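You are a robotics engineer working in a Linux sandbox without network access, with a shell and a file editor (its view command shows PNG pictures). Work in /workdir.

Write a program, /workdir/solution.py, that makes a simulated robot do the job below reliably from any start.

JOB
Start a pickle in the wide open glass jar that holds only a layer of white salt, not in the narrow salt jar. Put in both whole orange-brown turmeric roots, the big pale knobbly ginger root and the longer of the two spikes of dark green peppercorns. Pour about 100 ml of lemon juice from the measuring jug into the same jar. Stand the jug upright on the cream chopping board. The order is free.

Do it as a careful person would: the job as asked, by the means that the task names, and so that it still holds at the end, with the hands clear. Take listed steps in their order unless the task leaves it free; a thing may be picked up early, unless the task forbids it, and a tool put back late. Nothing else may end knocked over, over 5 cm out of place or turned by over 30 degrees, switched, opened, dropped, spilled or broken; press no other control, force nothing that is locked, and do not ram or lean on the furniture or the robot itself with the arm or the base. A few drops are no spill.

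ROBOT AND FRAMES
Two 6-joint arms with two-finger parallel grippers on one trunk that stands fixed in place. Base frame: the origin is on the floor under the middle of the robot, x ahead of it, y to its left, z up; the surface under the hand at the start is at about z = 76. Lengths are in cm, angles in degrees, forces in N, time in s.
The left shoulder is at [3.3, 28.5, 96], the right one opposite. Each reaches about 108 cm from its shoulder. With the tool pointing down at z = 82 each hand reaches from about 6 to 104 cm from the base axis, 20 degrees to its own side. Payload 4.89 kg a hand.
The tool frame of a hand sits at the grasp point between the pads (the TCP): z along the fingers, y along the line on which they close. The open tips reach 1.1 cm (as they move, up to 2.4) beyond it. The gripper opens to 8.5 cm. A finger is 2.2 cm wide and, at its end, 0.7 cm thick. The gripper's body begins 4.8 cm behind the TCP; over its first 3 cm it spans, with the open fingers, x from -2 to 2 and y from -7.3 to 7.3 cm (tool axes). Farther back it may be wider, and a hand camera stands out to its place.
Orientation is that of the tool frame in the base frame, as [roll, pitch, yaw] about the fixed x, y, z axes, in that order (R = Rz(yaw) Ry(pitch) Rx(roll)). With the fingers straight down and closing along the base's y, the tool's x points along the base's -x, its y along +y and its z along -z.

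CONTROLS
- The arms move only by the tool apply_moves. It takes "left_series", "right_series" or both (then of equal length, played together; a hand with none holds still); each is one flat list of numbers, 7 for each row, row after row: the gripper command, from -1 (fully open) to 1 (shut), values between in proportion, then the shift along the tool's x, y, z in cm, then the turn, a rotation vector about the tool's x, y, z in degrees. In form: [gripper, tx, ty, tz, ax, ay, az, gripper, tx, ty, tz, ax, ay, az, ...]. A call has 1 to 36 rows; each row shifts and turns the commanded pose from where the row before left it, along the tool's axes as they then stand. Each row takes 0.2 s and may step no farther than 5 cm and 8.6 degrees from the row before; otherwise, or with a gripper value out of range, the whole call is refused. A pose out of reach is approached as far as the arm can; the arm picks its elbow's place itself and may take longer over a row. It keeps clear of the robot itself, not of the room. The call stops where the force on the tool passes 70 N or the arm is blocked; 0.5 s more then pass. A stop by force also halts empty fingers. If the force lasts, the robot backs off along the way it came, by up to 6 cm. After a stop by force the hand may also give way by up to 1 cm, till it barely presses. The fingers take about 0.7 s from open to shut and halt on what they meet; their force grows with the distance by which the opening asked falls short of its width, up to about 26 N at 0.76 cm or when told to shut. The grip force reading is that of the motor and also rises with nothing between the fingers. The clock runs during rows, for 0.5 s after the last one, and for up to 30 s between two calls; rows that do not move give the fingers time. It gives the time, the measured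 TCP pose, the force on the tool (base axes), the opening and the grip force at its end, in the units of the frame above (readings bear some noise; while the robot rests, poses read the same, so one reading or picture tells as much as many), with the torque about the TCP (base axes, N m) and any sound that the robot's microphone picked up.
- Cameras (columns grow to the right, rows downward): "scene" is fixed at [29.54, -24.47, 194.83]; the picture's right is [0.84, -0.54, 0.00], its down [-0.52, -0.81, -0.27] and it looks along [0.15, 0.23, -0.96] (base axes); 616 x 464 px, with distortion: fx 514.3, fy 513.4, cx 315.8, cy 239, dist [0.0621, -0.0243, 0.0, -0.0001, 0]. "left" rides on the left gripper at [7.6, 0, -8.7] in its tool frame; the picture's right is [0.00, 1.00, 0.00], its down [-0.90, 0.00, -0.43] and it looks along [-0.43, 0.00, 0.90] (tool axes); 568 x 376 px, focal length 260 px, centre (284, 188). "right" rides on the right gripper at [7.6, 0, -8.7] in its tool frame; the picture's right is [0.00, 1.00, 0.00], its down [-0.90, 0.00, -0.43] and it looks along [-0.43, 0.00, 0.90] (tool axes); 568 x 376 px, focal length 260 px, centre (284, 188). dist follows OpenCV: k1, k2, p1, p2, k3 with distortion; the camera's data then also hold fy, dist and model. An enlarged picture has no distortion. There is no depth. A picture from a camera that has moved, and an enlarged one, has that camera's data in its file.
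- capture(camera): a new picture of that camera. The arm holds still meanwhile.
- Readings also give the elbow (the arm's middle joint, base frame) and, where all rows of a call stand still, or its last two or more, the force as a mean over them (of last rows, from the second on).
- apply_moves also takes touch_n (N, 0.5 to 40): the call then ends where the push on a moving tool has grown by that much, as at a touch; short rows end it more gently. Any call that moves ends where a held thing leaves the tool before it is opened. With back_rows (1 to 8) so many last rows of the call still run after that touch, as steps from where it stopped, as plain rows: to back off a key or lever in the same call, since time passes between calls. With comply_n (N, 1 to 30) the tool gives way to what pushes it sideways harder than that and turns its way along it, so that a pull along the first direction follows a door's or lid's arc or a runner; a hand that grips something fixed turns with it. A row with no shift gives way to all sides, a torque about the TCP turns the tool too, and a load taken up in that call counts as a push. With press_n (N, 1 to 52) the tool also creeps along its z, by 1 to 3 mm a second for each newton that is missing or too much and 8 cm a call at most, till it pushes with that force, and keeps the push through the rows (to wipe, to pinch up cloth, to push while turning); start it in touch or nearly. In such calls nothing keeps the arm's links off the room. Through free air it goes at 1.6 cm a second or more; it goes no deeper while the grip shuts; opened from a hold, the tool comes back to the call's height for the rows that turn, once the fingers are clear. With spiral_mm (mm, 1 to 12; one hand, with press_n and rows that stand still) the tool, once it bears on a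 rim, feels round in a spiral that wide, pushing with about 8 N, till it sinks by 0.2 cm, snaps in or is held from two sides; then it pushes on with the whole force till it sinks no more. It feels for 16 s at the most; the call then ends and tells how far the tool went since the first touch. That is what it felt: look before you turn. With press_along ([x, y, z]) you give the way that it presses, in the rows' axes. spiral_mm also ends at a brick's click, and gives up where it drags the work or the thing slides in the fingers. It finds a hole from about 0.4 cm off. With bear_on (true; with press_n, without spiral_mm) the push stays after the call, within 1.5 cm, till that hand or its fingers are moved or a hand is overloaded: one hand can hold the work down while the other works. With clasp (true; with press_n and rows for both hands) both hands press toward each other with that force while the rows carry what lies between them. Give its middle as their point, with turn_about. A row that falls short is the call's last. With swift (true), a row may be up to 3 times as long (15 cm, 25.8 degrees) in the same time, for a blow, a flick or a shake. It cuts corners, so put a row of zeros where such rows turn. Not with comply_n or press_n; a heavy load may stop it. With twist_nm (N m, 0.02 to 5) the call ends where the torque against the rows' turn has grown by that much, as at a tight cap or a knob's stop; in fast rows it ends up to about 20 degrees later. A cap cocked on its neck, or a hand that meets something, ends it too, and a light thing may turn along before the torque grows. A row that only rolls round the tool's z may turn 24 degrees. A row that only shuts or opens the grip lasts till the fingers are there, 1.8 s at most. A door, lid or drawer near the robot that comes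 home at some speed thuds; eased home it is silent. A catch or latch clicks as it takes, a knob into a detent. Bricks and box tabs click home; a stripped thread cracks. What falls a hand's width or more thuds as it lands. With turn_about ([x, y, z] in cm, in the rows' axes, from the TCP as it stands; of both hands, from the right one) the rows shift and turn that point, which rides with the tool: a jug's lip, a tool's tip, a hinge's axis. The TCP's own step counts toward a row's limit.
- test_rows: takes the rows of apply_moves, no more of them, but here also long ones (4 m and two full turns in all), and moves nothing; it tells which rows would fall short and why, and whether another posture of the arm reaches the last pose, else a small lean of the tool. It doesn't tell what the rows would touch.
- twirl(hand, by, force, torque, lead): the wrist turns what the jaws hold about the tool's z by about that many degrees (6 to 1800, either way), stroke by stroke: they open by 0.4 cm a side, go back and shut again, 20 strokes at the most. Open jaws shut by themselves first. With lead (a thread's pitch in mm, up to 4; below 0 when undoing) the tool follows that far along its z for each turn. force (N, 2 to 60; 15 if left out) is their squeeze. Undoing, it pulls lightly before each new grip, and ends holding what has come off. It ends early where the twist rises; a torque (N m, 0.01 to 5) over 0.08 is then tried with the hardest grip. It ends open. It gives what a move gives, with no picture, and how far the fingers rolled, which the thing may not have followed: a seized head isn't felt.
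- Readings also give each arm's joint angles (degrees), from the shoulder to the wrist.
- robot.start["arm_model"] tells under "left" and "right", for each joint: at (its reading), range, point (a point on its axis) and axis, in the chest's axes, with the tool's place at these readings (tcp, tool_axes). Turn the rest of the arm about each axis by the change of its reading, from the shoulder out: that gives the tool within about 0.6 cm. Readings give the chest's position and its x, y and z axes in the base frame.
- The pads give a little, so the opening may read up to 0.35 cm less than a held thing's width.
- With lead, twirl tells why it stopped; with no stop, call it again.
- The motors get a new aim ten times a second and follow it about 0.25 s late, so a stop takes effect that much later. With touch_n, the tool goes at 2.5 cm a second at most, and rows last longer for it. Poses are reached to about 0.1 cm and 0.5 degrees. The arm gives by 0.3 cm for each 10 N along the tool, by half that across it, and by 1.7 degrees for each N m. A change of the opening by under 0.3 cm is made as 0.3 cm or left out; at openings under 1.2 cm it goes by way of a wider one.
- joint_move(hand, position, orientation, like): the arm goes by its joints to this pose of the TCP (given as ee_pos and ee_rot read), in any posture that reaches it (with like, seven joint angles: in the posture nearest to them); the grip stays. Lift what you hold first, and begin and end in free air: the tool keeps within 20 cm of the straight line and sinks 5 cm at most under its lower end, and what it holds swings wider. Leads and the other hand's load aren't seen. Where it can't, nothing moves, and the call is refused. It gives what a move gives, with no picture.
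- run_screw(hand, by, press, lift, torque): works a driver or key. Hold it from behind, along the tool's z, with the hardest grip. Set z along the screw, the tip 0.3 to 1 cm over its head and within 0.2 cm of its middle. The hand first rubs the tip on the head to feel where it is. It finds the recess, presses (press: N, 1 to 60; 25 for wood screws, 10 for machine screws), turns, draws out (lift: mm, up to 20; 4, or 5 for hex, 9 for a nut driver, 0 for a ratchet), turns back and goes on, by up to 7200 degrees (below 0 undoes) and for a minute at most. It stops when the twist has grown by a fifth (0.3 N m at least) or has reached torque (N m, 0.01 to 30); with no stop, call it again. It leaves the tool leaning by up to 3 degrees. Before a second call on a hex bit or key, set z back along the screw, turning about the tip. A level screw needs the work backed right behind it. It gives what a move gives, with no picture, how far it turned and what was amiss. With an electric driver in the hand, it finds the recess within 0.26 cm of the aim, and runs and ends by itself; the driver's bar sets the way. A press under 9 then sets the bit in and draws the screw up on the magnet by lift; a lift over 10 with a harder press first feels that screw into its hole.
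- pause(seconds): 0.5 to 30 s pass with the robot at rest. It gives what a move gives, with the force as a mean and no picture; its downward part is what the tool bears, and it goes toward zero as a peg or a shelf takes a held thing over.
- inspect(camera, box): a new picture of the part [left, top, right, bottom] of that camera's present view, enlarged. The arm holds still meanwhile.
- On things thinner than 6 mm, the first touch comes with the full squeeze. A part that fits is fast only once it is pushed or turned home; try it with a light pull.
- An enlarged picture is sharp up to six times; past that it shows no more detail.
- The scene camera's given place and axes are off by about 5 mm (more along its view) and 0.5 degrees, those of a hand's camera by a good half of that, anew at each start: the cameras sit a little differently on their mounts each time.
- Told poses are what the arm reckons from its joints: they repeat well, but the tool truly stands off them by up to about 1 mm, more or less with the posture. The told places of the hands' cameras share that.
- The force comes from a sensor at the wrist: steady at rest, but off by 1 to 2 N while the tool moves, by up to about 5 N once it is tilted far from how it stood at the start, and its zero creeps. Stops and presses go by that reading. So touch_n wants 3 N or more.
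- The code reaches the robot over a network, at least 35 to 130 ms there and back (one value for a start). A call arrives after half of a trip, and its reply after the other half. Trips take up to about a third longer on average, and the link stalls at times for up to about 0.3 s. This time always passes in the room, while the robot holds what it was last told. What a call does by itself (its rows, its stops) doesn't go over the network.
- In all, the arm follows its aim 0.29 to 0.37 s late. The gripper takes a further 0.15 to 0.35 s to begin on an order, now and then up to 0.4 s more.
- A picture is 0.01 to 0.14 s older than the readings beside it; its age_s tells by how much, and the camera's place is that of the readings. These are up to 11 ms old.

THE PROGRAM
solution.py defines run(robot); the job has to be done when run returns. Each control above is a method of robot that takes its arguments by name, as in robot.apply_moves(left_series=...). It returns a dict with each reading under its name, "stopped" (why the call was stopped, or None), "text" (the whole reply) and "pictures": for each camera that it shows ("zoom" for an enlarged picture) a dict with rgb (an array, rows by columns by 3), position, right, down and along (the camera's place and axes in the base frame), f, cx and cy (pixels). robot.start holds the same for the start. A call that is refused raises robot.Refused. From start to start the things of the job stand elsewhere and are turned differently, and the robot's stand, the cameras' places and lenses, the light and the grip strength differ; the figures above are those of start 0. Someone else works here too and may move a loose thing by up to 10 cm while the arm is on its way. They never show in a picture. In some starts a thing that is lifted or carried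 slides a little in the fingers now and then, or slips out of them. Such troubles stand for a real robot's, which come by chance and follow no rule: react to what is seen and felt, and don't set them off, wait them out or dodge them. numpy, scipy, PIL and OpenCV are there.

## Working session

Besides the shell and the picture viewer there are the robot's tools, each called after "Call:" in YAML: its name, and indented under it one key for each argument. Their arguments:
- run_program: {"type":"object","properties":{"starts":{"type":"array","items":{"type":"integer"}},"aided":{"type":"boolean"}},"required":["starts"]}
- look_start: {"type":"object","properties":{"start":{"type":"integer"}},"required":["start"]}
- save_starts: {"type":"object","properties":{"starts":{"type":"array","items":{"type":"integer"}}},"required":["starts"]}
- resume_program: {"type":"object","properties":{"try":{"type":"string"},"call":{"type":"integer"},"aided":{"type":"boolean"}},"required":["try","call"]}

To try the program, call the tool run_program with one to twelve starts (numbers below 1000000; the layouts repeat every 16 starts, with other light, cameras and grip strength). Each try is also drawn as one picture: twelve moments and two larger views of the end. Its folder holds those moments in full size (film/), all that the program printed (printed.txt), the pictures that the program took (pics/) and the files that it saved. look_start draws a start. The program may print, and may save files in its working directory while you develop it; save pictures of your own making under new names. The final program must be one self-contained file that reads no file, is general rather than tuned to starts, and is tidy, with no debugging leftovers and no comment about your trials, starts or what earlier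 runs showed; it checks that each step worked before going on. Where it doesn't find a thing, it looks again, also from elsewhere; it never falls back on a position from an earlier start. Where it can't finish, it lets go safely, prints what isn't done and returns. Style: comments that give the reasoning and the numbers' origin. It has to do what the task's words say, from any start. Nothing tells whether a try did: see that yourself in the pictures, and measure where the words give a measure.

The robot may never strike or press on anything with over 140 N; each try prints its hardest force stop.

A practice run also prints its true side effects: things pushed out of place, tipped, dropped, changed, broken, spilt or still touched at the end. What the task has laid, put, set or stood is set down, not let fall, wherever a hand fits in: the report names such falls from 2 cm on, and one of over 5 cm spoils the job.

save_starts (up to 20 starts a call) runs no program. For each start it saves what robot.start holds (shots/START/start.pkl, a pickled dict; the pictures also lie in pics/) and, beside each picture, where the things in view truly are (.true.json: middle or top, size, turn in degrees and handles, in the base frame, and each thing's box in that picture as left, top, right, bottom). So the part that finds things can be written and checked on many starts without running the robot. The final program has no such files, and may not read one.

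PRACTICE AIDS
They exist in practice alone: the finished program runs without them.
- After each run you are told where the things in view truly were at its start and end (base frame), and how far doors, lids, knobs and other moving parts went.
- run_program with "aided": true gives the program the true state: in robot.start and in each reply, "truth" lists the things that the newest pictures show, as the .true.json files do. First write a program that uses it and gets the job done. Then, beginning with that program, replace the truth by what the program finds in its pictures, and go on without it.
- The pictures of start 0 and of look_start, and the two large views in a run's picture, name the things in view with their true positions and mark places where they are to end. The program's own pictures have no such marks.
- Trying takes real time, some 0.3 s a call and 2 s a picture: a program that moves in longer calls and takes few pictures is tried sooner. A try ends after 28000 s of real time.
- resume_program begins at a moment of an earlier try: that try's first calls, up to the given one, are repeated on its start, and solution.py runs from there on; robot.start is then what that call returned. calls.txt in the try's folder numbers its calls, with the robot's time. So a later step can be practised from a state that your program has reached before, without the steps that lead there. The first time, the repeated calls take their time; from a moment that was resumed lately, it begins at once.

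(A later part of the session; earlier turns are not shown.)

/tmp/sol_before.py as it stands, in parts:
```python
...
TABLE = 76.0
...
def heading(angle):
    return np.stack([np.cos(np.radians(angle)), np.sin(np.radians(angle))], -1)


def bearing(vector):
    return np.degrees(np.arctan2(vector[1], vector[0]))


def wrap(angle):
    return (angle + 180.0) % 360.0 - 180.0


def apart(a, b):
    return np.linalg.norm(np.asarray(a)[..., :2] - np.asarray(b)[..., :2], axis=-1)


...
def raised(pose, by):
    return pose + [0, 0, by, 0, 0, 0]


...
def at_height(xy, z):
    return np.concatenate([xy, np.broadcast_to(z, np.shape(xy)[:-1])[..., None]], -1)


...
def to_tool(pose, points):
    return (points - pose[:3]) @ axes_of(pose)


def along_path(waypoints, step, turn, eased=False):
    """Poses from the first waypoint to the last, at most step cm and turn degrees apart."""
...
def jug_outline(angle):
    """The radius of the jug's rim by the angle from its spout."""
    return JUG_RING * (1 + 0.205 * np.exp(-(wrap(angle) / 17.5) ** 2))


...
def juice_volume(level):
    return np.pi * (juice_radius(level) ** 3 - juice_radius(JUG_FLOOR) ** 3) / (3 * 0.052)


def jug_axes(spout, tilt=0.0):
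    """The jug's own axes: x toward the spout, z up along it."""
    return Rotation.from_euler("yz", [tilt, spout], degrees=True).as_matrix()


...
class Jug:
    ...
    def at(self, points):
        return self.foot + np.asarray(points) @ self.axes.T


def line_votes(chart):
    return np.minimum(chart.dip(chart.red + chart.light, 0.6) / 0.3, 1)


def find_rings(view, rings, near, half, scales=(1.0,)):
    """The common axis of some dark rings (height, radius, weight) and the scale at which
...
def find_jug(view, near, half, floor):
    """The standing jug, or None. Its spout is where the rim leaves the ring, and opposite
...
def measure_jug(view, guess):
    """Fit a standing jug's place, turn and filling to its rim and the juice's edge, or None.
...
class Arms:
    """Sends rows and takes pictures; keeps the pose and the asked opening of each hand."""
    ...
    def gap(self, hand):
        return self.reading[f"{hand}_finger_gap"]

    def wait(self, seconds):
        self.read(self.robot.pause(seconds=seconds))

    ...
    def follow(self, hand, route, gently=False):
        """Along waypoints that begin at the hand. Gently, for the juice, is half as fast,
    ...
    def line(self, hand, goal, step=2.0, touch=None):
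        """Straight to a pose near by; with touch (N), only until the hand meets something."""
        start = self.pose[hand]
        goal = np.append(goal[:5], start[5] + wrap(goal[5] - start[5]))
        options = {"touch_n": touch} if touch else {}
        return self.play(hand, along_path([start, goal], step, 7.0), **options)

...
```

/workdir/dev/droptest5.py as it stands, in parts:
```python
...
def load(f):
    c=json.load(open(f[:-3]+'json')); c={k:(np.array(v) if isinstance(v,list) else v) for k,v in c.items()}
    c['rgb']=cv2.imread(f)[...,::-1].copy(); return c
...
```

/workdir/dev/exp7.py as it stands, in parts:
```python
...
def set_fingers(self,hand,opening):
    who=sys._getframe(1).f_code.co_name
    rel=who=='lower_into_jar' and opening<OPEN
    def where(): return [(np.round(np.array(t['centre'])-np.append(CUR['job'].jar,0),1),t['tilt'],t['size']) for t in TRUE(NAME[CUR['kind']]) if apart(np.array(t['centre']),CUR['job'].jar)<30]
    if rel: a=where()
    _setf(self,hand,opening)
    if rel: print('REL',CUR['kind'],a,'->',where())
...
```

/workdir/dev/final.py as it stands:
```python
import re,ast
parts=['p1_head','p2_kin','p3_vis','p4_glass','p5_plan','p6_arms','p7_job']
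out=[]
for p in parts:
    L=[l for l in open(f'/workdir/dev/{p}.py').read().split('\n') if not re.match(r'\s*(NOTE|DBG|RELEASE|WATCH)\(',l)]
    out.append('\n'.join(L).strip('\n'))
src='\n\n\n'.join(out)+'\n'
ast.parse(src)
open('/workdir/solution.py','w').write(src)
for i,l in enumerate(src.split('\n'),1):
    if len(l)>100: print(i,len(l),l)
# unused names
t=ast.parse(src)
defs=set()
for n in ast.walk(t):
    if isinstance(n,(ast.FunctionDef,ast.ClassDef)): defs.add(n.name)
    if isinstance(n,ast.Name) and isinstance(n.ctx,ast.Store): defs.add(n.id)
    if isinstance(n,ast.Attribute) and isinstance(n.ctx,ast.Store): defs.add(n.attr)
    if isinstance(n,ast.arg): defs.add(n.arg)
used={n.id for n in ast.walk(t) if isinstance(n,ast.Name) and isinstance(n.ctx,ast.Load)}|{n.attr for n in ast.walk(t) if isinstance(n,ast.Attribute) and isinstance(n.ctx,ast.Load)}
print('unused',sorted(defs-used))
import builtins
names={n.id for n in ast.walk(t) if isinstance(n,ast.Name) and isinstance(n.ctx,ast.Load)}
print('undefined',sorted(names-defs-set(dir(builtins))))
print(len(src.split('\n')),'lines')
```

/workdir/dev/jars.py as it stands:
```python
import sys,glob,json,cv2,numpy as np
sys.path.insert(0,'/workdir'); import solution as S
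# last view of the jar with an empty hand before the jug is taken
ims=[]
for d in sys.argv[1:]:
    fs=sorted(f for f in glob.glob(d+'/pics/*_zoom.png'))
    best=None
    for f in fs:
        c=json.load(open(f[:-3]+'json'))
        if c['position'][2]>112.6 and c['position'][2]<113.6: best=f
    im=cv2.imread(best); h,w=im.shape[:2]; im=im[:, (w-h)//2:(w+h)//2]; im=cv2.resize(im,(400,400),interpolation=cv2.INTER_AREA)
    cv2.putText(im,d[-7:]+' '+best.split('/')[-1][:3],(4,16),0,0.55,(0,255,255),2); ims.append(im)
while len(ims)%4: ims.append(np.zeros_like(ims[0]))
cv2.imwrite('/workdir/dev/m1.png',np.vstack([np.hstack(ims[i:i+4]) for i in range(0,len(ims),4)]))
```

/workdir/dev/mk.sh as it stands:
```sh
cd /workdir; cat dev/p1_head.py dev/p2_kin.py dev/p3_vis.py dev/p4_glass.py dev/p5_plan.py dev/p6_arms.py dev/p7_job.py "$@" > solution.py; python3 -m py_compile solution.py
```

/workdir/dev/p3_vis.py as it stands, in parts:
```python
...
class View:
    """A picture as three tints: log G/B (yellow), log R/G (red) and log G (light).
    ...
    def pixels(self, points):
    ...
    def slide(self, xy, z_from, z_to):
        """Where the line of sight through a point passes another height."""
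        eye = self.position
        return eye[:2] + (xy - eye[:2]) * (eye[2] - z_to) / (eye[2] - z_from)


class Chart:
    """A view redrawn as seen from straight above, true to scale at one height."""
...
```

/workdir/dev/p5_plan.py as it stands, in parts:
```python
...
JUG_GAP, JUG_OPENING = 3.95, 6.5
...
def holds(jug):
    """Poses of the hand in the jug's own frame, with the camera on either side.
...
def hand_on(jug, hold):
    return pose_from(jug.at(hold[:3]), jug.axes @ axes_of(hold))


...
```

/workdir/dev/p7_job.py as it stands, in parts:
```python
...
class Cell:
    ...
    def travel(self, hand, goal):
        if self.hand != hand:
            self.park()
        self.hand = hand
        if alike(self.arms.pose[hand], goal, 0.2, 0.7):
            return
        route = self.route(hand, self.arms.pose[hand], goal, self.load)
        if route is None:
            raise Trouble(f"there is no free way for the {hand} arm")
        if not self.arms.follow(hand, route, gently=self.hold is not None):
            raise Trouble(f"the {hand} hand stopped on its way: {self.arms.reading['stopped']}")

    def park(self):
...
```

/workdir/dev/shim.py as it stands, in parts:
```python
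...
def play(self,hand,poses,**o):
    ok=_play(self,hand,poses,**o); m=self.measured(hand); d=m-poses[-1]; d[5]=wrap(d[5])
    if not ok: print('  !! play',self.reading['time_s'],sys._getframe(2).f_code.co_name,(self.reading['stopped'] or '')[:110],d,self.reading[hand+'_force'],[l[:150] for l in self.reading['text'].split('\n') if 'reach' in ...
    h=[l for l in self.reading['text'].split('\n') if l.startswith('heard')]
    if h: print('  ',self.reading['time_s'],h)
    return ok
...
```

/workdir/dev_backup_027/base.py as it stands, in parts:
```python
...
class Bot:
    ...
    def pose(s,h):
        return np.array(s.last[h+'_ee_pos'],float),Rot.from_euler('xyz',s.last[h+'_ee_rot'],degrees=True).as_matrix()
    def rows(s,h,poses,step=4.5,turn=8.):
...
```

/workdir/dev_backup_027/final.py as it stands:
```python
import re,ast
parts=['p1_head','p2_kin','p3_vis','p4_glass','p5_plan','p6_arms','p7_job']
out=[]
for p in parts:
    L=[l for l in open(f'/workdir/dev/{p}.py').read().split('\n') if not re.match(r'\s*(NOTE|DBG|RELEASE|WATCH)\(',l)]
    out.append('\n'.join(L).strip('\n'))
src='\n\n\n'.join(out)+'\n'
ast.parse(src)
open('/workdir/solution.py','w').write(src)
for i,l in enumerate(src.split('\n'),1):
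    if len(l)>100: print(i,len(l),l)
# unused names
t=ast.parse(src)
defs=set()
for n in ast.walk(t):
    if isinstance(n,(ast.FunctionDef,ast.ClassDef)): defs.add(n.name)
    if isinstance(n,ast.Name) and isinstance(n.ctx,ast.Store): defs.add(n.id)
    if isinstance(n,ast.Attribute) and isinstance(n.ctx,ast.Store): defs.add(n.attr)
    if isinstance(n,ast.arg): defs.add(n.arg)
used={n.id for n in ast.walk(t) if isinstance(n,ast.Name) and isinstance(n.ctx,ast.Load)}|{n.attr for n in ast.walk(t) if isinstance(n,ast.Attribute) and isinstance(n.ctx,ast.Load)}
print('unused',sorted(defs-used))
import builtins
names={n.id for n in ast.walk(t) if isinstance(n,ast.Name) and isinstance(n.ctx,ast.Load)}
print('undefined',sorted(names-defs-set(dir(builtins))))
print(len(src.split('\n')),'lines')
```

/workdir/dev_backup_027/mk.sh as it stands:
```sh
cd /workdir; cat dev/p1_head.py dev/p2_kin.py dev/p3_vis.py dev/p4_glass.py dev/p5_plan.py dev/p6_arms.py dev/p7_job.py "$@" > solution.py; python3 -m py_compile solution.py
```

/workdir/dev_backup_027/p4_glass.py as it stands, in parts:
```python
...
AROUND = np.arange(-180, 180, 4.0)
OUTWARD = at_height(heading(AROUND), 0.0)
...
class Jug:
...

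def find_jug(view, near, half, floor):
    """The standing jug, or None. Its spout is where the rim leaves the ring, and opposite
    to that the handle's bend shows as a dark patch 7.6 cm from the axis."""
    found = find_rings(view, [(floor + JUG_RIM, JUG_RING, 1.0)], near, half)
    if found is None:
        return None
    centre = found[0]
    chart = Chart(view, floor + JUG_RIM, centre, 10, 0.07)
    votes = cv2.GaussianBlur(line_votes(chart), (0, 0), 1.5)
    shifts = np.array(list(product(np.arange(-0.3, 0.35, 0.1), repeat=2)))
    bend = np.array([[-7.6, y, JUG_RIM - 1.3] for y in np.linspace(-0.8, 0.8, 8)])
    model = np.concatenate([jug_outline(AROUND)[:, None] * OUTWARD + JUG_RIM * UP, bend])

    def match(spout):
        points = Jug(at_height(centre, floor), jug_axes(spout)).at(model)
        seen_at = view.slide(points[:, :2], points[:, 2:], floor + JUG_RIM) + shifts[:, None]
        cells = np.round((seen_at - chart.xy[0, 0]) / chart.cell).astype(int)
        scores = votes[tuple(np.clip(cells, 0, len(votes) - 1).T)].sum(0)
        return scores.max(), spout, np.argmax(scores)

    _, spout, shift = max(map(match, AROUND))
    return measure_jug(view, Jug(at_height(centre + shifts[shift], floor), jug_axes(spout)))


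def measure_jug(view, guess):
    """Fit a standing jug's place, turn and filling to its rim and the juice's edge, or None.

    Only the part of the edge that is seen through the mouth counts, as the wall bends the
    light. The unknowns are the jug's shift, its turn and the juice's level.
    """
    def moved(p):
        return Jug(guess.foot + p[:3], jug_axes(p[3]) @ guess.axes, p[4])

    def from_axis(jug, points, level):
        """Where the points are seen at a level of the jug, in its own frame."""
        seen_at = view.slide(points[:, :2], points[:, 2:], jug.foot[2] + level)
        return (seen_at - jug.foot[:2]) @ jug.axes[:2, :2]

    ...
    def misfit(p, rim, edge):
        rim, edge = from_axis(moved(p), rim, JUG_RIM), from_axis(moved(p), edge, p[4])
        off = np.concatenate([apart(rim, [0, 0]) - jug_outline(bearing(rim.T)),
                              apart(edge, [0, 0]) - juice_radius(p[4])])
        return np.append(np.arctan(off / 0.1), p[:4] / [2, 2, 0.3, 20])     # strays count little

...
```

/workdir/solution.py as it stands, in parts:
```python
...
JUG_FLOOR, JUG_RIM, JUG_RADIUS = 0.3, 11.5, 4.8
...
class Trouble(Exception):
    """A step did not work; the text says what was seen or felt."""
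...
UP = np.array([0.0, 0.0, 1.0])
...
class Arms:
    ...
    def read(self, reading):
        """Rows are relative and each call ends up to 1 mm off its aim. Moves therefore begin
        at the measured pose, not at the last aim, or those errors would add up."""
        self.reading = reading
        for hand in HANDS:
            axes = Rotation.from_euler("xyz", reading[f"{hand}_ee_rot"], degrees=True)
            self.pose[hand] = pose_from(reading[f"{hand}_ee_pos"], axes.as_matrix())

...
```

View /workdir/dev/m.png

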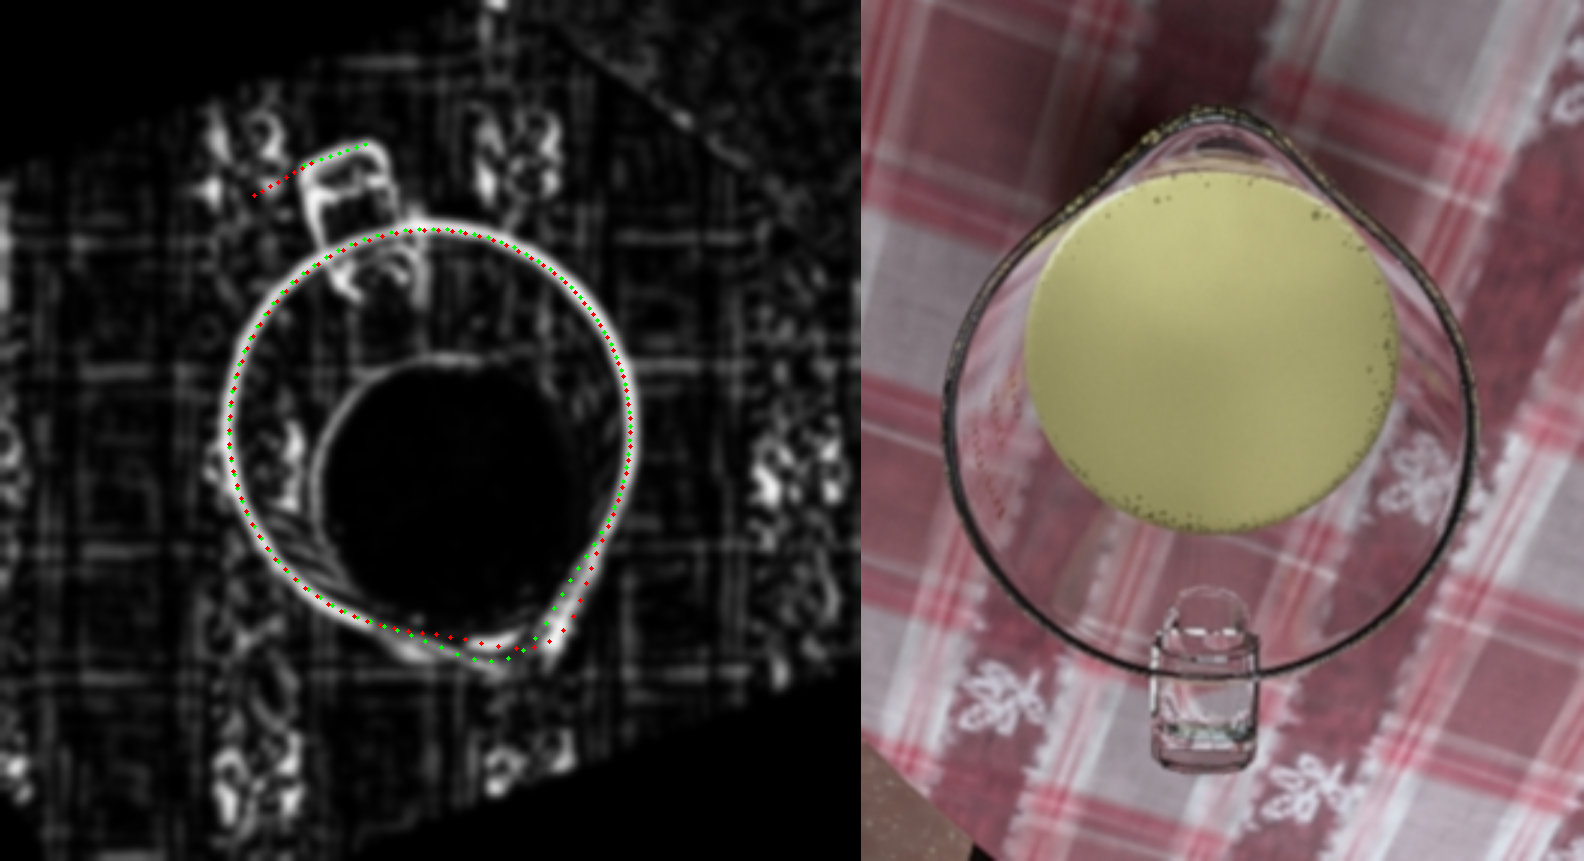

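```bash
cd /workdir; ls runs/*/v*.pkl | sed 's/.*\/v[0-9]*_//' | sort | uniq -c | sort -rn | head -20; cat > dev/jugset.py <<'EOF'
import sys,glob,pickle,numpy as np,cv2,json,os
sys.path.insert(0,'/workdir/dev'); import final_040 as S
out=[]
for f in sorted(glob.glob('/workdir/runs/*/v*.pkl')):
    if not any(k in f for k in ('sight','take_jug')): continue
    d=pickle.load(open(f,'rb'))
    if d['camera']=='scene' or d.get('loaded'): continue
    t=[t for t in d['truth'] if t['name']=='measuring jug']
    if not t or t[0].get('tilt',0)>1 or 'handles' not in t[0]: continue
    t=t[0]; c=np.array(t['centre']); h=np.array(t['handles'][0]); sp=S.bearing(c-h); foot=c[:2]+1.3*S.heading(sp)
    floor=S.TABLE if c[2]<82.2 else S.BOARD_TOP
    if c[2]>82.8: continue
    cam=d['pic']; p=np.array(cam['position']); al=np.array(cam['along'])
    if p[2]>120: continue
    v=S.View(cam); px=v.pixels(S.at_height(foot,floor+11.5)[None])[0]; hh,ww=cam['rgb'].shape[:2]
    zoom=cam['f']>300
    if zoom and abs(px[0]-ww/2)<0.12*ww and abs(px[1]-hh/2)<0.2*hh: kind='top'
    elif 'take_jug' in f: kind='approach'
    else: continue
    out.append(dict(f=f,kind=kind,foot=foot,floor=floor,spout=sp,turn=t.get('turn')))
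pickle.dump(out,open('/workdir/dev/jugset.pkl','wb'))
print(len(out),sum(o['kind']=='top' for o in out)); print([(round(o['spout'],1),o['turn']) for o in out[::60]]); print(t)
EOF
time python3 dev/jugset.py
```

```text
   3556 sight-sight.pkl
    174 leads-search.pkl
    165 survey-attempt.pkl
     96 snap-pour_exp.pkl
     74 take_jug-pour.pkl
     66 jug_is_on_board-stand_jug.pkl
     55 take_jug-_run.pkl
     37 take_jug-tj.pkl
     36 take-run.pkl
     29 survey-_run.pkl
     22 look_for_jar-lower_into_jar.pkl
     11 lower_into_jar-run.pkl
     10 take_jug-stand_jug.pkl
     10 look_for_jug-jug_steps.pkl
      8 own-POUR.pkl
      7 jug_steps-run.pkl
      6 measure_held_jug-pour.pkl
      4 zoom.pkl
      3 survey-run.pkl
      3 measure_held_jug-take_jug.pkl
764 614
[(np.float64(14.7), None), (np.float64(-69.6), None), (np.float64(-18.4), None), (np.float64(83.7), None), (np.float64(-16.7), None), (np.float64(90.9), None), (np.float64(18.7), None), (np.float64(-16.7), None), (np.float64(-79.0), None), (np.float64(79.0), None), (np.float64(14.7), None), (np.float64(-62.6), None), (np.float64(-56.1), None)]
{'name': 'measuring jug', 'centre': [61.2, -6.4, 81.8], 'size': [13.8, 9.6, 11.6], 'yaw': 164.0, 'tilt': 0, 'foot_top_z': [76.0, 87.6], 'handles': [[55.2, -4.7, 82.4]]}
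real	0m31.148s
user	0m19.320s
sys	0m2.193s
```

```bash
cd /workdir; sed -i "s/sp=S.bearing(c-h)/sp=S.wrap(t['yaw']+180)/" dev/jugset.py; python3 dev/jugset.py | head -1; cat > dev/turntest.py <<'EOF'
import sys,pickle,numpy as np,cv2,importlib
from multiprocessing import Pool
cv2.setNumThreads(1)
sys.path.insert(0,'/workdir/dev'); sys.path.insert(0,'/workdir'); S=importlib.import_module(sys.argv[1])
def one(o):
    d=pickle.load(open(o['f'],'rb')); v=S.View(d['pic'],d['hidden'])
    if o['kind']=='top': j=S.find_jug(v,o['foot'],2,o['floor'])
    else: j=S.measure_jug(v,S.Jug(S.at_height(o['foot'],o['floor']),S.jug_axes(o['spout'])))
    return (np.nan,)*3 if j is None else (S.wrap(S.bearing(j.axes[:,0])-o['spout']),S.apart(j.foot,o['foot']),S.juice_volume(j.level))
if __name__=='__main__':
    O=pickle.load(open('/workdir/dev/jugset.pkl','rb'))
    with Pool(2) as p: R=np.array(p.map(one,O,8))
    pickle.dump(R,open(f'/workdir/dev/turn_{sys.argv[1]}.pkl','wb'))
    for k in ('top','approach'):
        m=np.array([o['kind']==k for o in O]); e=R[m,0]; ok=np.isfinite(e)
        print(k,m.sum(),'none',(~ok).sum(),'mean %.2f'%np.mean(e[ok][abs(e[ok])<20]),'|e| pct 50/90/99',np.percentile(abs(e[ok]),[50,90,99]).round(1),'>4:',(abs(e[ok])>4).sum())
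    for o,r in zip(O,R):
        if abs(r[0])>4: print(o['kind'],o['f'][14:],r.round(1))
EOF
time python3 dev/turntest.py final_040
```

```text
764 614
top 614 none 0 mean 0.10 |e| pct 50/90/99 [0.4 1.1 1.8] >4: 1
approach 150 none 2 mean 0.65 |e| pct 50/90/99 [ 1.4  5.2 16.9] >4: 17
approach 013_start5/v039_take_jug-stand_jug.pkl [-10.7   0.4 257.7]
approach 015_start18/v035_take_jug-pour.pkl [-5.800e+00  1.000e-01  2.995e+02]
approach 017_start18/v012_take_jug-_run.pkl [-8.300e+00  1.000e-01  3.015e+02]
approach 017_start18/v020_take_jug-_run.pkl [-1.580e+01  1.000e-01  1.925e+02]
approach 017_start19/v018_take_jug-_run.pkl [  8.8   0.2 150.2]
approach 017_start24/v018_take_jug-_run.pkl [5.400e+00 2.000e-01 2.142e+02]
approach 018_start34/v012_take_jug-_run.pkl [ -7.2   0.  341.2]
approach 018_start34/v016_take_jug-_run.pkl [-1.120e+01  1.000e-01  2.671e+02]
approach 018_start34/v020_take_jug-_run.pkl [1.780e+01 1.000e-01 2.614e+02]
approach 018_start44/v010_take_jug-_run.pkl [6.800e+00 2.000e-01 3.449e+02]
approach 018_start44/v014_take_jug-_run.pkl [6.700e+00 2.000e-01 2.392e+02]
approach 018_start44/v018_take_jug-_run.pkl [7.800e+00 1.000e-01 2.332e+02]
approach 018_start44/v022_take_jug-_run.pkl [1.210e+01 1.000e-01 1.997e+02]
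approach 019_start46/v043_take_jug-tj.pkl [ -4.5   0.3 274. ]
approach 025_start50/v084_take_jug-tj.pkl [  7.9   0.  251.3]
approach 025_start50/v091_take_jug-tj.pkl [-2.090e+01  1.000e-01  2.606e+02]
approach 025_start53/v044_take_jug-tj.pkl [-5.100e+00  2.000e-01  3.276e+02]
top 038_start2/v007_sight-sight.pkl [-1.25e+01  1.00e-01  2.52e+02]
real	0m25.742s
user	0m47.785s
sys	0m2.630s
```

```bash
cd /workdir; cat > dev/turntest2.py <<'EOF'
import sys,pickle,numpy as np,cv2,glob,json
from itertools import product
from multiprocessing import Pool
cv2.setNumThreads(1)
np.set_printoptions(precision=2,suppress=True,linewidth=200,legacy='1.25')
sys.path.insert(0,'/workdir/dev'); import final_040 as S
def getview(o):
    if o['f'].endswith('png'):
        c=json.load(open(o['f'][:-3]+'json')); c={k:(np.array(v,float) if isinstance(v,list) else v) for k,v in c.items()}; c['rgb']=cv2.imread(o['f'])[...,::-1].copy(); return S.View(c)
    d=pickle.load(open(o['f'],'rb')); return S.View(d['pic'],d['hidden'])
def patch(o):
    """votes in the jug's true frame at the handle's height"""
    v=getview(o); floor=o['floor']
    c=S.find_rings(v,[(floor+S.JUG_RIM,S.JUG_RING,1.0)],o['foot'],2)[0]
    chart=S.Chart(v,floor+10.4,c,10,0.07); votes=S.line_votes(chart)
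    g=np.stack(np.meshgrid(np.arange(-9.5,-3.5,0.05),np.arange(-3,3.01,0.05),indexing='ij'),-1)
    xy=c+g@S.heading(np.array([o['spout'],o['spout']+90])); cells=((xy-chart.xy[0,0])/chart.cell).astype(np.float32)
    return cv2.remap(votes,cells[...,1],cells[...,0],cv2.INTER_LINEAR)
def dataset():
    O=[o for o in pickle.load(open('/workdir/dev/jugset.pkl','rb')) if o['kind']=='top']
    O+=[dict(f=f'/workdir/runs/041_start139/pics/{i}_zoom.png',foot=np.array([42.4,8.4]),floor=76.0,spout=19.0,kind='top') for i in (141,144)]
    return O
if __name__=='__main__':
    O=dataset()
    with Pool(2) as p: P=np.array(p.map(patch,O,8))
    m=P.mean(0); ims=[m/m.max()]+[P[i] for i in np.linspace(0,len(P)-1,23).astype(int)]
    ims=[cv2.resize(i,(260,260)) for i in ims]
    cv2.imwrite('/workdir/dev/m.png',(np.vstack([np.hstack(ims[i:i+6]) for i in range(0,24,6)])*255).astype(np.uint8))
    print('across',m[40:80].mean(0)[30:91:2]); print('along',m[:,50:71].mean(1)[10:100:2])
EOF
time python3 dev/turntest2.py
```

```text
across [0.25 0.25 0.27 0.33 0.47 0.54 0.52 0.46 0.44 0.45 0.43 0.4  0.37 0.35 0.33 0.33 0.34 0.35 0.37 0.38 0.41 0.43 0.44 0.46 0.48 0.46 0.37 0.29 0.28 0.26 0.24]
along [0.12 0.12 0.12 0.12 0.13 0.12 0.12 0.13 0.13 0.18 0.25 0.3  0.32 0.55 0.77 0.9  0.89 0.65 0.33 0.34 0.39 0.4  0.42 0.41 0.4  0.37 0.32 0.26 0.23 0.21 0.2  0.19 0.18 0.19 0.2  0.19 0.2  0.28 0.33
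 0.25 0.26 0.45 0.54 0.45 0.32]
real	0m9.949s
user	0m16.249s
sys	0m2.851s
```

View /workdir/dev/m.png

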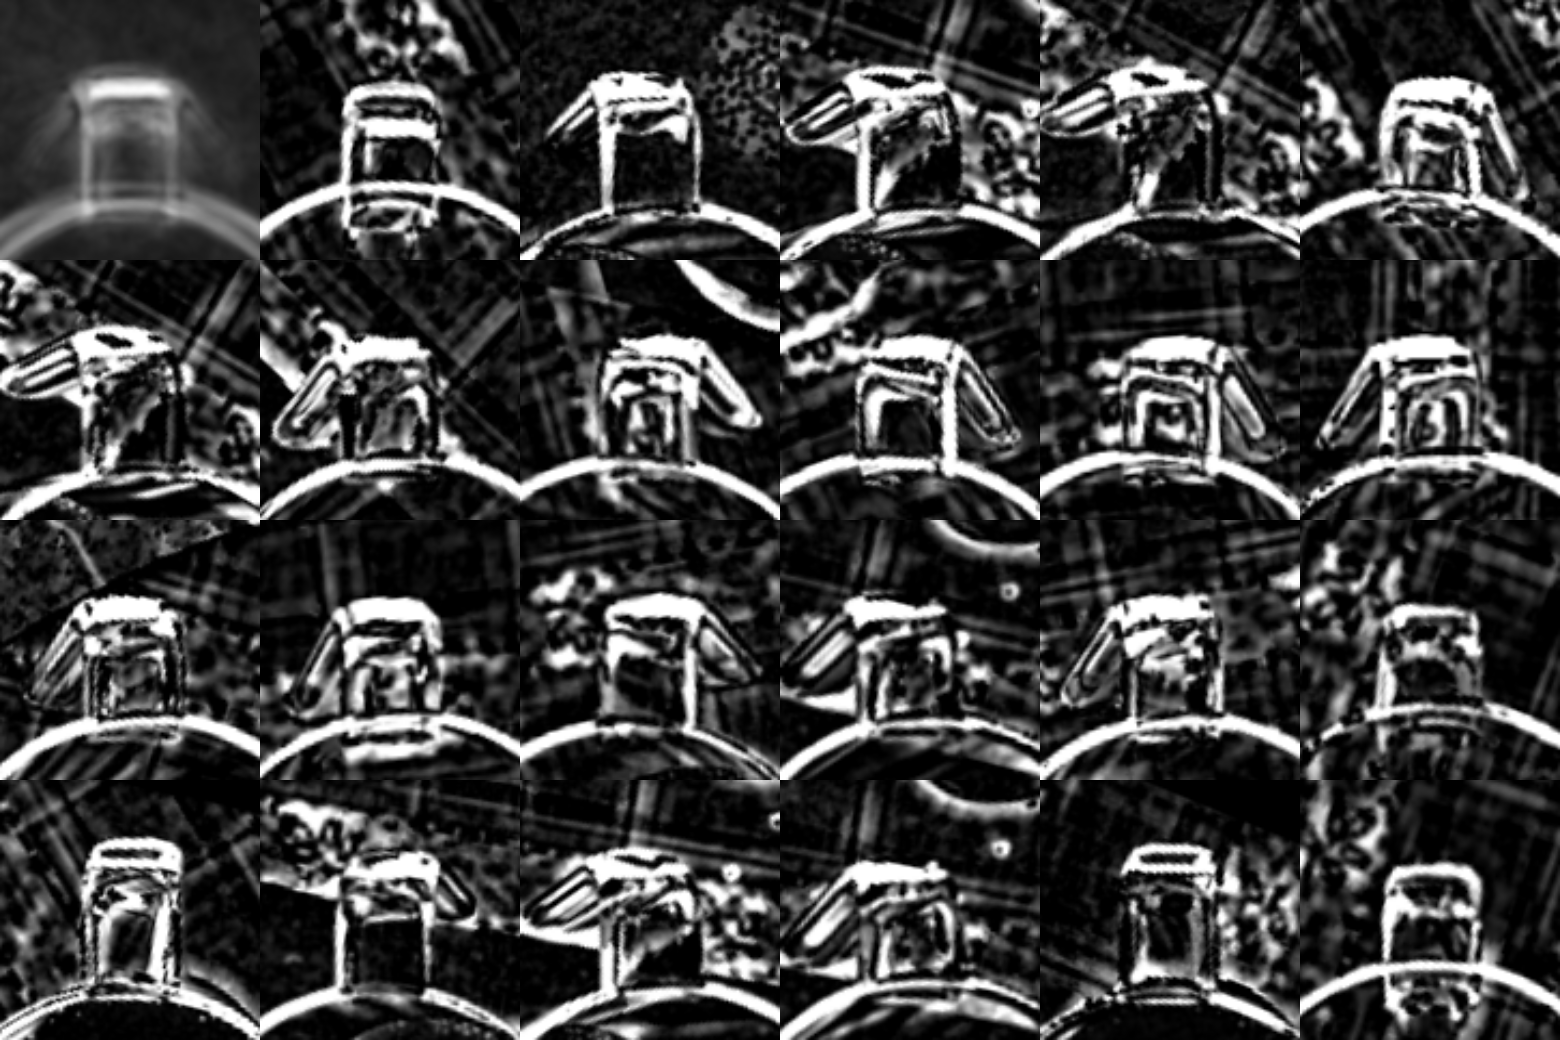

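```bash
cd /workdir; cat > dev/turntest3.py <<'EOF'
from turntest2 import *
ANG=np.arange(-180,180,2.0)
def parts(o):
    v=getview(o); floor=o['floor']
    c=S.find_rings(v,[(floor+S.JUG_RIM,S.JUG_RING,1.0)],o['foot'],2)[0]
    chart=S.Chart(v,floor+S.JUG_RIM,c,10,0.07); votes=cv2.GaussianBlur(S.line_votes(chart),(0,0),1.5)
    shifts=np.array(list(product(np.arange(-0.3,0.35,0.1),repeat=2)))
    groups=[S.jug_outline(S.AROUND)[:,None]*S.OUTWARD+S.JUG_RIM*S.UP,
      np.array([[-7.6,y,10.2] for y in np.linspace(-0.8,0.8,8)]),
      np.array([[x,y,10.4] for y in (-1.0,1.0) for x in np.linspace(-7.4,-5.3,8)]),
      np.array([[x,y,10.4] for y in (-1.5,1.5) for x in np.linspace(-7.4,-5.3,8)]),
      np.array([[-7.6,y,10.2] for y in (-2,-1.8,-1.6,-1.4,1.4,1.6,1.8,2)])]
    R=np.zeros((len(groups),len(ANG),len(shifts)),np.float32)
    for a,sp in enumerate(ANG):
        J=S.Jug(S.at_height(c,floor),S.jug_axes(round(o['spout'])+0.5+sp))
        for g,m in enumerate(groups):
            p=J.at(m); seen=v.slide(p[:,:2],p[:,2:],floor+S.JUG_RIM)+shifts[:,None]
            cells=np.round((seen-chart.xy[0,0])/chart.cell).astype(int)
            R[g,a]=votes[tuple(np.clip(cells,0,len(votes)-1).T)].sum(0)
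    return R
if __name__=='__main__':
    O=dataset()
    with Pool(2) as p: R=np.array(p.map(parts,O,8))
    np.save('/tmp/R.npy',R)
EOF
cd dev; time python3 turntest3.py; cat > /tmp/ev.py <<'EOF'
import numpy as np
np.set_printoptions(precision=2,suppress=True,linewidth=200)
R=np.load('/tmp/R.npy'); ANG=np.arange(-180,180,2.0)+0.5
for w in [(1,1,0,0,0),(1,1,1,0,0),(1,2,1,0,0),(1,2,2,0,0),(1,2,1,-1,0),(1,2,1,-0.5,-1),(1,2,1,-1,-1),(1,2,1,0,-1),(1,3,1,-1,-1),(1,1,1,-1,0),(1,1,0.5,-0.5,-0.5),(1,2,0,0,-1),(1,2,2,-1,-1)]:
    s=np.einsum('g,ngas->nas',np.array(w,np.float32),R).max(2)
    e=ANG[s.argmax(1)]; good=s[:,abs(ANG)<4].max(1); near=s[:,(abs(ANG)>6)&(abs(ANG)<30)].max(1); far=s[:,abs(ANG)>30].max(1)
    print(w,'err pct',np.percentile(abs(e),[50,90,99,100]),'near margin',np.percentile(good-near,[0,0.5,2,10,50]),'far',np.percentile(good-far,[0,0.5,2,10,50]),'139:',e[-2:],(good-near)[-2:])
EOF
python3 /tmp/ev.py
```

```text
(1, 1, 0, 0, 0) err pct [0.5  2.5  3.35 8.5 ] near margin [-1.43  0.34  1.21  2.7   5.46] far [ 1.96  2.79  5.3   9.5  12.97] 139: [0.5 0.5] [0.6  0.53]
(1, 1, 1, 0, 0) err pct [0.5 2.5 3.5 4.5] near margin [0.13 0.62 2.35 4.51 7.92] far [ 4.95  6.63  8.17 11.73 16.11] 139: [0.5 0.5] [5.32 4.66]
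(1, 2, 1, 0, 0) err pct [0.5 2.5 3.5 7.5] near margin [-0.12  1.37  2.94  5.    9.31] far [ 9.07 10.03 11.55 13.89 19.88] 139: [0.5 0.5] [6.61 6.22]
(1, 2, 2, 0, 0) err pct [0.5 2.5 3.5 7.5] near margin [-3.22  2.36  3.3   5.85 11.47] far [ 6.51  9.05 11.45 15.77 22.71] 139: [0.5 0.5] [10.91 10.25]
(1, 2, 1, -1, 0) err pct [0.5 2.5 3.5 4.5] near margin [ 0.24  1.01  2.87  5.18 10.64] far [ 8.    8.18  9.38 13.19 18.92] 139: [-1.5 -1.5] [8.45 8.83]
(1, 2, 1, -0.5, -1) err pct [0.5 2.5 3.5 7.5] near margin [-0.85  1.76  3.27  5.47 10.84] far [ 8.36  9.16  9.78 13.28 19.37] 139: [-1.5 -1.5] [7.82 7.62]
(1, 2, 1, -1, -1) err pct [0.5  2.5  4.35 7.5 ] near margin [-0.49  1.66  3.    5.54 11.58] far [ 6.85  7.8   8.78 12.41 18.72] 139: [-1.5 -1.5] [9.17 9.06]
(1, 2, 1, 0, -1) err pct [0.5 2.5 3.5 7.5] near margin [-1.    1.2   3.24  5.29 10.1 ] far [ 8.69  9.93 10.69 13.27 19.66] 139: [ 0.5 -1.5] [6.56 6.18]
(1, 3, 1, -1, -1) err pct [0.5 2.5 3.5 7.5] near margin [-0.95  2.    3.32  5.9  12.88] far [ 6.69  9.62 11.26 14.83 22.28] 139: [-1.5 -1.5] [10.53 10.71]
(1, 1, 1, -1, 0) err pct [0.5 2.5 4.5 4.5] near margin [-0.45  0.45  2.52  4.83  9.31] far [ 3.94  4.96  6.28 10.72 15.06] 139: [-1.5 -1.5] [6.92 7.18]
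(1, 1, 0.5, -0.5, -0.5) err pct [0.5 2.5 3.5 4.5] near margin [-0.1   0.93  2.26  4.28  7.86] far [ 2.56  3.92  5.64 10.23 14.04] 139: [-1.5 -1.5] [3.79 3.94]
(1, 2, 0, 0, -1) err pct [0.5  2.5  3.35 4.5 ] near margin [-0.73  0.77  1.9   3.67  7.62] far [ 5.38  6.79  7.99 11.53 16.54] 139: [ 0.5 -1.5] [2.47 2.35]
(1, 2, 2, -1, -1) err pct [0.5  2.5  4.35 7.5 ] near margin [-3.33  2.05  3.46  6.74 13.75] far [ 5.25  6.19  8.84 13.75 21.85] 139: [-1.5 -1.5] [13.46 12.9 ]
real	0m25.473s
user	0m44.989s
sys	0m4.227s
```

```bash
cd /workdir; python3 - <<'EOF'
p='dev/p4_glass.py'; s=open(p).read()
old=s[s.index('def find_jug('):s.index('    found = find_rings(view, [(floor + JUG_RIM')]
new='''def find_jug(view, near, half, floor):
    """The standing jug, or None. Its spout is where the rim leaves the ring; opposite to that
    the handle shows as two dark edges 2 cm apart and a dark bend 7.6 cm from the axis."""
'''
s=s.replace(old,new)
old=s[s.index('    bend = np.array([[-7.6'):s.index('\n    def match(spout)')]
new='''    bend = list(product([-7.6], np.linspace(-0.8, 0.8, 12), [JUG_RIM - 1.3]))
    edges = list(product(np.linspace(-7.4, -5.3, 8), (-1.0, 1.0), [JUG_RIM - 1.1]))
    model = np.concatenate([jug_outline(AROUND)[:, None] * OUTWARD + JUG_RIM * UP, bend, edges])
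'''
s=s.replace(old,new)
s=s.replace("    _, spout, shift = max(map(match, AROUND))","    _, spout, shift = max(map(match, range(-180, 180, 2)))")
old='''    light. The unknowns are the jug's shift, its turn and the juice's level.
'''
new='''    light. The unknowns are the jug's shift, its turn and the juice's level. The turn is held
    near the guess: over a dark stripe of the cloth the spout alone can mislead by 10 degrees.
'''
assert old in s; s=s.replace(old,new)
assert "p[:4] / [2, 2, 0.3, 20])     # strays" in s
s=s.replace("p[:4] / [2, 2, 0.3, 20])     # strays","p[:4] / [2, 2, 0.3, 1])      # strays")
open(p,'w').write(s)
EOF
python3 dev/final.py; python3 - <<'EOF'
import pickle,numpy as np
O=pickle.load(open('/workdir/dev/jugset.pkl','rb'))
print(len(O))
EOF
sed -i "s/d=pickle.load(open(o\['f'\],'rb')); v=S.View(d\['pic'\],d\['hidden'\])/v=getview(o)/; s/^def one(o):/from turntest2 import getview,dataset\ndef one(o):/; s/    O=pickle.load(open('\/workdir\/dev\/jugset.pkl','rb'))/    O=pickle.load(open('\/workdir\/dev\/jugset.pkl','rb'))+dataset()[-2:]/; s/\[50,90,99\]/[50,90,99,100]/" dev/turntest.py
for k in 1 2 0.5; do sed "s/p\[:4\] \/ \[2, 2, 0.3, 1\]/p[:4] \/ [2, 2, 0.3, $k]/" solution.py > dev/tmpsol.py; echo prior $k; python3 dev/turntest.py tmpsol | head -8;  python3 - <<'EOF'
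import pickle,numpy as np
a=pickle.load(open('/workdir/dev/turn_final_040.pkl','rb')); b=pickle.load(open('/workdir/dev/turn_tmpsol.pkl','rb')); O=pickle.load(open('/workdir/dev/jugset.pkl','rb')); m=np.array([o['kind']=='top' for o in O])
print(' 139:',b[-2:,0].round(1),'vol diff max',np.nanmax(abs(a[m,2]-b[:-2][m,2])).round(2),'foot err approach',np.nanpercentile(a[~m,1],[50,90,100]).round(2),np.nanpercentile(b[:-2][~m,1],[50,90,100]).round(2))
EOF
done
```

```text
unused ['_', 'run']
undefined ['Rotation', 'cv2', 'dataclass', 'least_squares', 'np', 'product', 'trouble']
1619 lines
764
prior 1
top 616 none 0 mean 0.18 |e| pct 50/90/99 [0.5 1.2 2.2 3.9] >4: 0
approach 150 none 2 mean 0.22 |e| pct 50/90/99 [0.3 0.8 1.3 1.3] >4: 0
 139: [-1.  -0.9] vol diff max 2.05 foot err approach [0.19 0.29 0.42] [0.19 0.29 0.42]
prior 2
top 616 none 0 mean 0.14 |e| pct 50/90/99 [0.4 1.1 1.6 1.9] >4: 0
approach 150 none 3 mean 0.42 |e| pct 50/90/99 [0.8 1.7 2.2 2.4] >4: 0
 139: [-1.1 -1.1] vol diff max 1.41 foot err approach [0.19 0.29 0.42] [0.19 0.29 0.42]
prior 0.5
top 616 none 0 mean 0.21 |e| pct 50/90/99 [0.8 1.7 2.8 4.7] >4: 1
approach 150 none 2 mean 0.07 |e| pct 50/90/99 [0.1 0.3 0.4 0.4] >4: 0
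top 025_start50/v153_sight-sight.pkl [  4.7   0.2 166.5]
 139: [-1. -1.] vol diff max 2.24 foot err approach [0.19 0.29 0.42] [0.19 0.28 0.43]
```

```bash
cd /workdir; sed -i 's/p\[:4\] \/ \[2, 2, 0.3, 1\])      # strays/p[:4] \/ [2, 2, 0.3, 2])      # strays/' dev/p4_glass.py; grep -n "strays" dev/p4_glass.py; cat > dev/exp9.py <<'EOF'

def run(robot):
    arms=Arms(robot); hand='left'; Arms.play=_play
    def state():
        r=arms.reading
        t=[t for t in r.get('truth',[]) if t['name']=='measuring jug']; p=arms.pose[hand]
        return np.array([arms.gap(hand),r['left_grip_force'],r['left_force'][2],*(to_tool(p,np.array(t[0]['centre'])) if t else [0,0,0]),*(to_tool(p,np.array(t[0]['handles'][0])) if t else [0,0,0]),t[0]['tilt'] if t else 0])
    def grab():
        t=[t for t in robot.capture(camera='scene')['truth']+robot.capture(camera=hand)['truth'] if t['name']=='measuring jug'][0]
        if t['tilt']>3: return False
        sp=t['yaw']+180; jug=Jug(at_height(np.array(t['centre'][:2])+1.3*heading(sp),TABLE),jug_axes(sp),4.9)
        g=min([hand_on(jug,hold) for hold in holds(jug)],key=lambda g:abs(wrap(g[5]-arms.pose[hand][5])))
        arms.opening[hand]=JUG_OPENING
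        arms.line(hand,raised(g,7)); arms.line(hand,g,1.0); arms.set_fingers(hand,0); arms.follow(hand,[g,raised(g,3)],True)
        print(arms.reading['time_s'],'grab',state()); return True
    grab(); p0=arms.pose[hand].copy(); last=state()
    a=p0+[8,-5,4,0,0,0]; b=p0+[20,-15,4,0,0,40]
    for k in range(70):
        path=along_path([arms.pose[hand],b if k%2==1 else a],2.0,6,True)
        ok=arms.play(hand,path); s=state()
        if abs(s[5]-last[5])>0.2 or abs(s[0]-last[0])>0.04 or not ok: print(arms.reading['time_s'],k,s,(arms.reading['stopped'] or '')[:18])
        last=s
        if not ok:
            arms.set_fingers(hand,JUG_OPENING); arms.line(hand,raised(arms.pose[hand],5)); arms.wait(1)
            if not grab(): return
            last=state()
    print('end',arms.reading['time_s'],last)
EOF
sh dev/mk.sh dev/shim.py dev/exp9.py
```

```text
181:        return np.append(np.arctan(off / 0.1), p[:4] / [2, 2, 0.3, 2])      # strays count little
```

Call:
resume_program:
  try: "041_start139"
  call: 122
  aided: true

```text
start 139: the program ran to its end; ended at 481 s after 76 calls; force stops 0; side effects: jug is still touched; picture: runs/054_start139/film.png
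truly, at the start (base frame, cm): turmeric root middle [42.6, 19.4, 76.8], turned 169.0 degrees; wide jar middle [65.5, 26.5, 83.6], turned -104.0 degrees; turmeric root middle [44.5, -11.0, 76.8], turned 47.0 degrees; ginger root middle [49.7, -27.8, 77.4], turned 171.0 degrees; green pepper spike middle [78.4, -7.2, 77.4], turned 138.0 degrees; measuring jug middle [41.1, 7.9, 81.8], turned -161.0 degrees; chopping board top [79.8, -7.8, 76.8], turned 88.0 degrees
truly, at the end (base frame, cm): turmeric root middle [69.4, 27.7, 79.1], turned -23.0 degrees; wide jar middle [65.5, 26.5, 83.6], turned -104.0 degrees; turmeric root middle [64.3, 29.1, 78.2], turned -7.0 degrees; ginger root middle [65.5, 26.8, 78.2], turned 6.0 degrees; green pepper spike middle [65.9, 29.5, 82.0], turned -114.0 degrees; measuring jug middle [58.9, -4.5, 86.7], turned -129.0 degrees; chopping board top [79.8, -7.8, 76.8], turned 88.0 degrees; green pepper spike middle [64.5, -2.2, 76.5], turned 90.0 degrees; chopping board middle [81.3, -7.8, 76.4], turned 88.0 degrees; orange lid middle [68.0, -39.0, 88.9], turned 90.0 degrees; small pickle jar middle [68.0, -39.0, 82.9], turned 90.0 degrees; gold lid middle [82.9, 9.8, 76.5], turned 110.0 degrees; salt jar middle [84.4, -35.1, 82.1], turned 90.0 degrees; lighter middle [80.6, 20.1, 76.6], turned 68.0 degrees; red pepper spike middle [95.5, -5.1, 77.0], turned 90.0 degrees; red lid middle [91.3, 13.7, 78.4], turned 98.0 degrees
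250.8 grab [ 3.97 40.2  -4.5   0.04  4.71  3.62 -0.02 -1.5   2.72  0.  ]
289.7 11 [ 3.97 40.6  -4.1  -0.02  4.67  4.05  0.13 -1.59  3.03  3.  ] 
296.5 13 [ 3.9  40.6  -4.    0.17  4.66  4.35  0.62 -1.52  3.31  3.  ] 
303.0 15 [ 3.87 40.8  -4.2   0.25  4.68  4.83  0.96 -1.57  3.69  3.  ] 
306.3 16 [ 3.87 40.9  -4.1   0.23  4.65  5.48  0.99 -1.48  4.4   1.  ] 
312.9 18 [ 3.87 40.9  -4.    0.21  4.63  5.73  1.   -1.5   4.62  1.  ] 
end 481.3 [ 3.87 41.1  -4.2   0.22  4.66  5.71  1.11 -1.55  4.63  3.  ]
```

Call:
resume_program:
  try: "041_start139"
  call: 122
  aided: true

```text
start 139: the program ran to its end; ended at 481 s after 76 calls; force stops 0; side effects: jug is still touched; picture: runs/055_start139/film.png
truly, at the start (base frame, cm): turmeric root middle [42.6, 19.4, 76.8], turned 169.0 degrees; wide jar middle [65.5, 26.5, 83.6], turned -104.0 degrees; turmeric root middle [44.5, -11.0, 76.8], turned 47.0 degrees; ginger root middle [49.7, -27.8, 77.4], turned 171.0 degrees; green pepper spike middle [78.4, -7.2, 77.4], turned 138.0 degrees; measuring jug middle [41.1, 7.9, 81.8], turned -161.0 degrees; chopping board top [79.8, -7.8, 76.8], turned 88.0 degrees
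truly, at the end (base frame, cm): turmeric root middle [69.4, 27.7, 79.1], turned -23.0 degrees; wide jar middle [65.5, 26.5, 83.6], turned -104.0 degrees; turmeric root middle [64.3, 29.1, 78.2], turned -7.0 degrees; ginger root middle [65.5, 26.8, 78.2], turned 6.0 degrees; green pepper spike middle [65.9, 29.5, 82.0], turned -114.0 degrees; measuring jug middle [58.9, -4.6, 86.7], turned -129.0 degrees; chopping board top [79.8, -7.8, 76.8], turned 88.0 degrees; green pepper spike middle [64.5, -2.2, 76.5], turned 90.0 degrees; chopping board middle [81.3, -7.8, 76.4], turned 88.0 degrees; orange lid middle [68.0, -39.0, 88.9], turned 90.0 degrees; small pickle jar middle [68.0, -39.0, 82.9], turned 90.0 degrees; gold lid middle [82.9, 9.8, 76.5], turned 110.0 degrees; salt jar middle [84.4, -35.1, 82.1], turned 90.0 degrees; lighter middle [80.6, 20.1, 76.6], turned 68.0 degrees; red pepper spike middle [95.5, -5.1, 77.0], turned 90.0 degrees; red lid middle [91.3, 13.7, 78.4], turned 98.0 degrees
250.8 grab [ 3.97 40.2  -4.2   0.04  4.73  3.62 -0.03 -1.48  2.72  0.  ]
273.5 6 [ 3.97 40.2  -4.4   0.03  4.7   4.22  0.2  -1.54  3.16  1.  ] 
276.8 7 [ 3.9  40.3  -4.2   0.25  4.7   4.37  0.75 -1.53  3.33  3.  ] 
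313.0 18 [ 3.87 40.9  -4.1   0.24  4.69  4.72  0.84 -1.51  3.72  1.  ] 
319.5 20 [ 3.87 40.4  -4.2   0.18  4.64  5.14  0.96 -1.5   4.07  1.  ] 
355.6 31 [ 3.87 40.9  -4.5   0.16  4.59  5.44  0.94 -1.57  4.37  4.  ] 
372.0 36 [ 3.87 41.   -4.4   0.24  4.66  5.72  1.03 -1.47  4.62  1.  ] 
end 481.2 [ 3.84 41.1  -4.6   0.21  4.61  5.66  1.12 -1.53  4.64  3.  ]
```

```bash
cd /workdir; python3 - <<'EOF'
import glob,re,collections
C=collections.Counter(); rows=[]
for f in sorted(glob.glob('runs/0[2-3]*/log.txt')):
    L=open(f).read().split('\n'); 
    for i,l in enumerate(L):
        if ' approach ' in l:
            cl=[x for x in L[i+1:i+8] if ' clamp ' in x][:3]
            if cl:
                g=[float(x.split()[2]) for x in cl]
                m=re.findall(r'array\(\[([^\]]*)\]\)',cl[0]); hx=float(m[1].split(',')[0]) if len(m)>1 else None
                rows.append((f[5:-8],g,hx)); C[g[0]]+=1
print(sorted(C.items()))
for r in rows:
    if r[1][0]<3.93 or (r[2] is not None and abs(r[2])>0.45) or max(r[1])-min(r[1])>0.05: print(r)
print(len(rows))
EOF
```

```text
[(3.94, 5), (3.95, 10), (3.96, 10), (3.97, 9), (3.99, 4), (4.0, 4), (4.01, 4)]
('031_start62', [4.01, 3.95], -0.02)
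46
```

```bash
cd /workdir; python3 - <<'EOF'
p='dev/p7_job.py'; s=open(p).read()
old='''            raise Trouble(f"the {hand} hand stopped on its way: {self.arms.reading['stopped']}")
'''
new='''            reason = self.arms.reading["stopped"] or "it fell short"
            self.arms.wait(1.0)     # if the load slipped out, the fingers take this long to shut
            raise Trouble(f"the {hand} hand stopped on its way: {reason}")
'''
assert old in s; s=s.replace(old,new); open(p,'w').write(s)
EOF
python3 dev/final.py; cp solution.py dev/final_056.py; python3 dev/jars.py runs/041_*
```

```text
unused ['_', 'run']
undefined ['Rotation', 'cv2', 'dataclass', 'least_squares', 'np', 'product', 'trouble']
1621 lines
```

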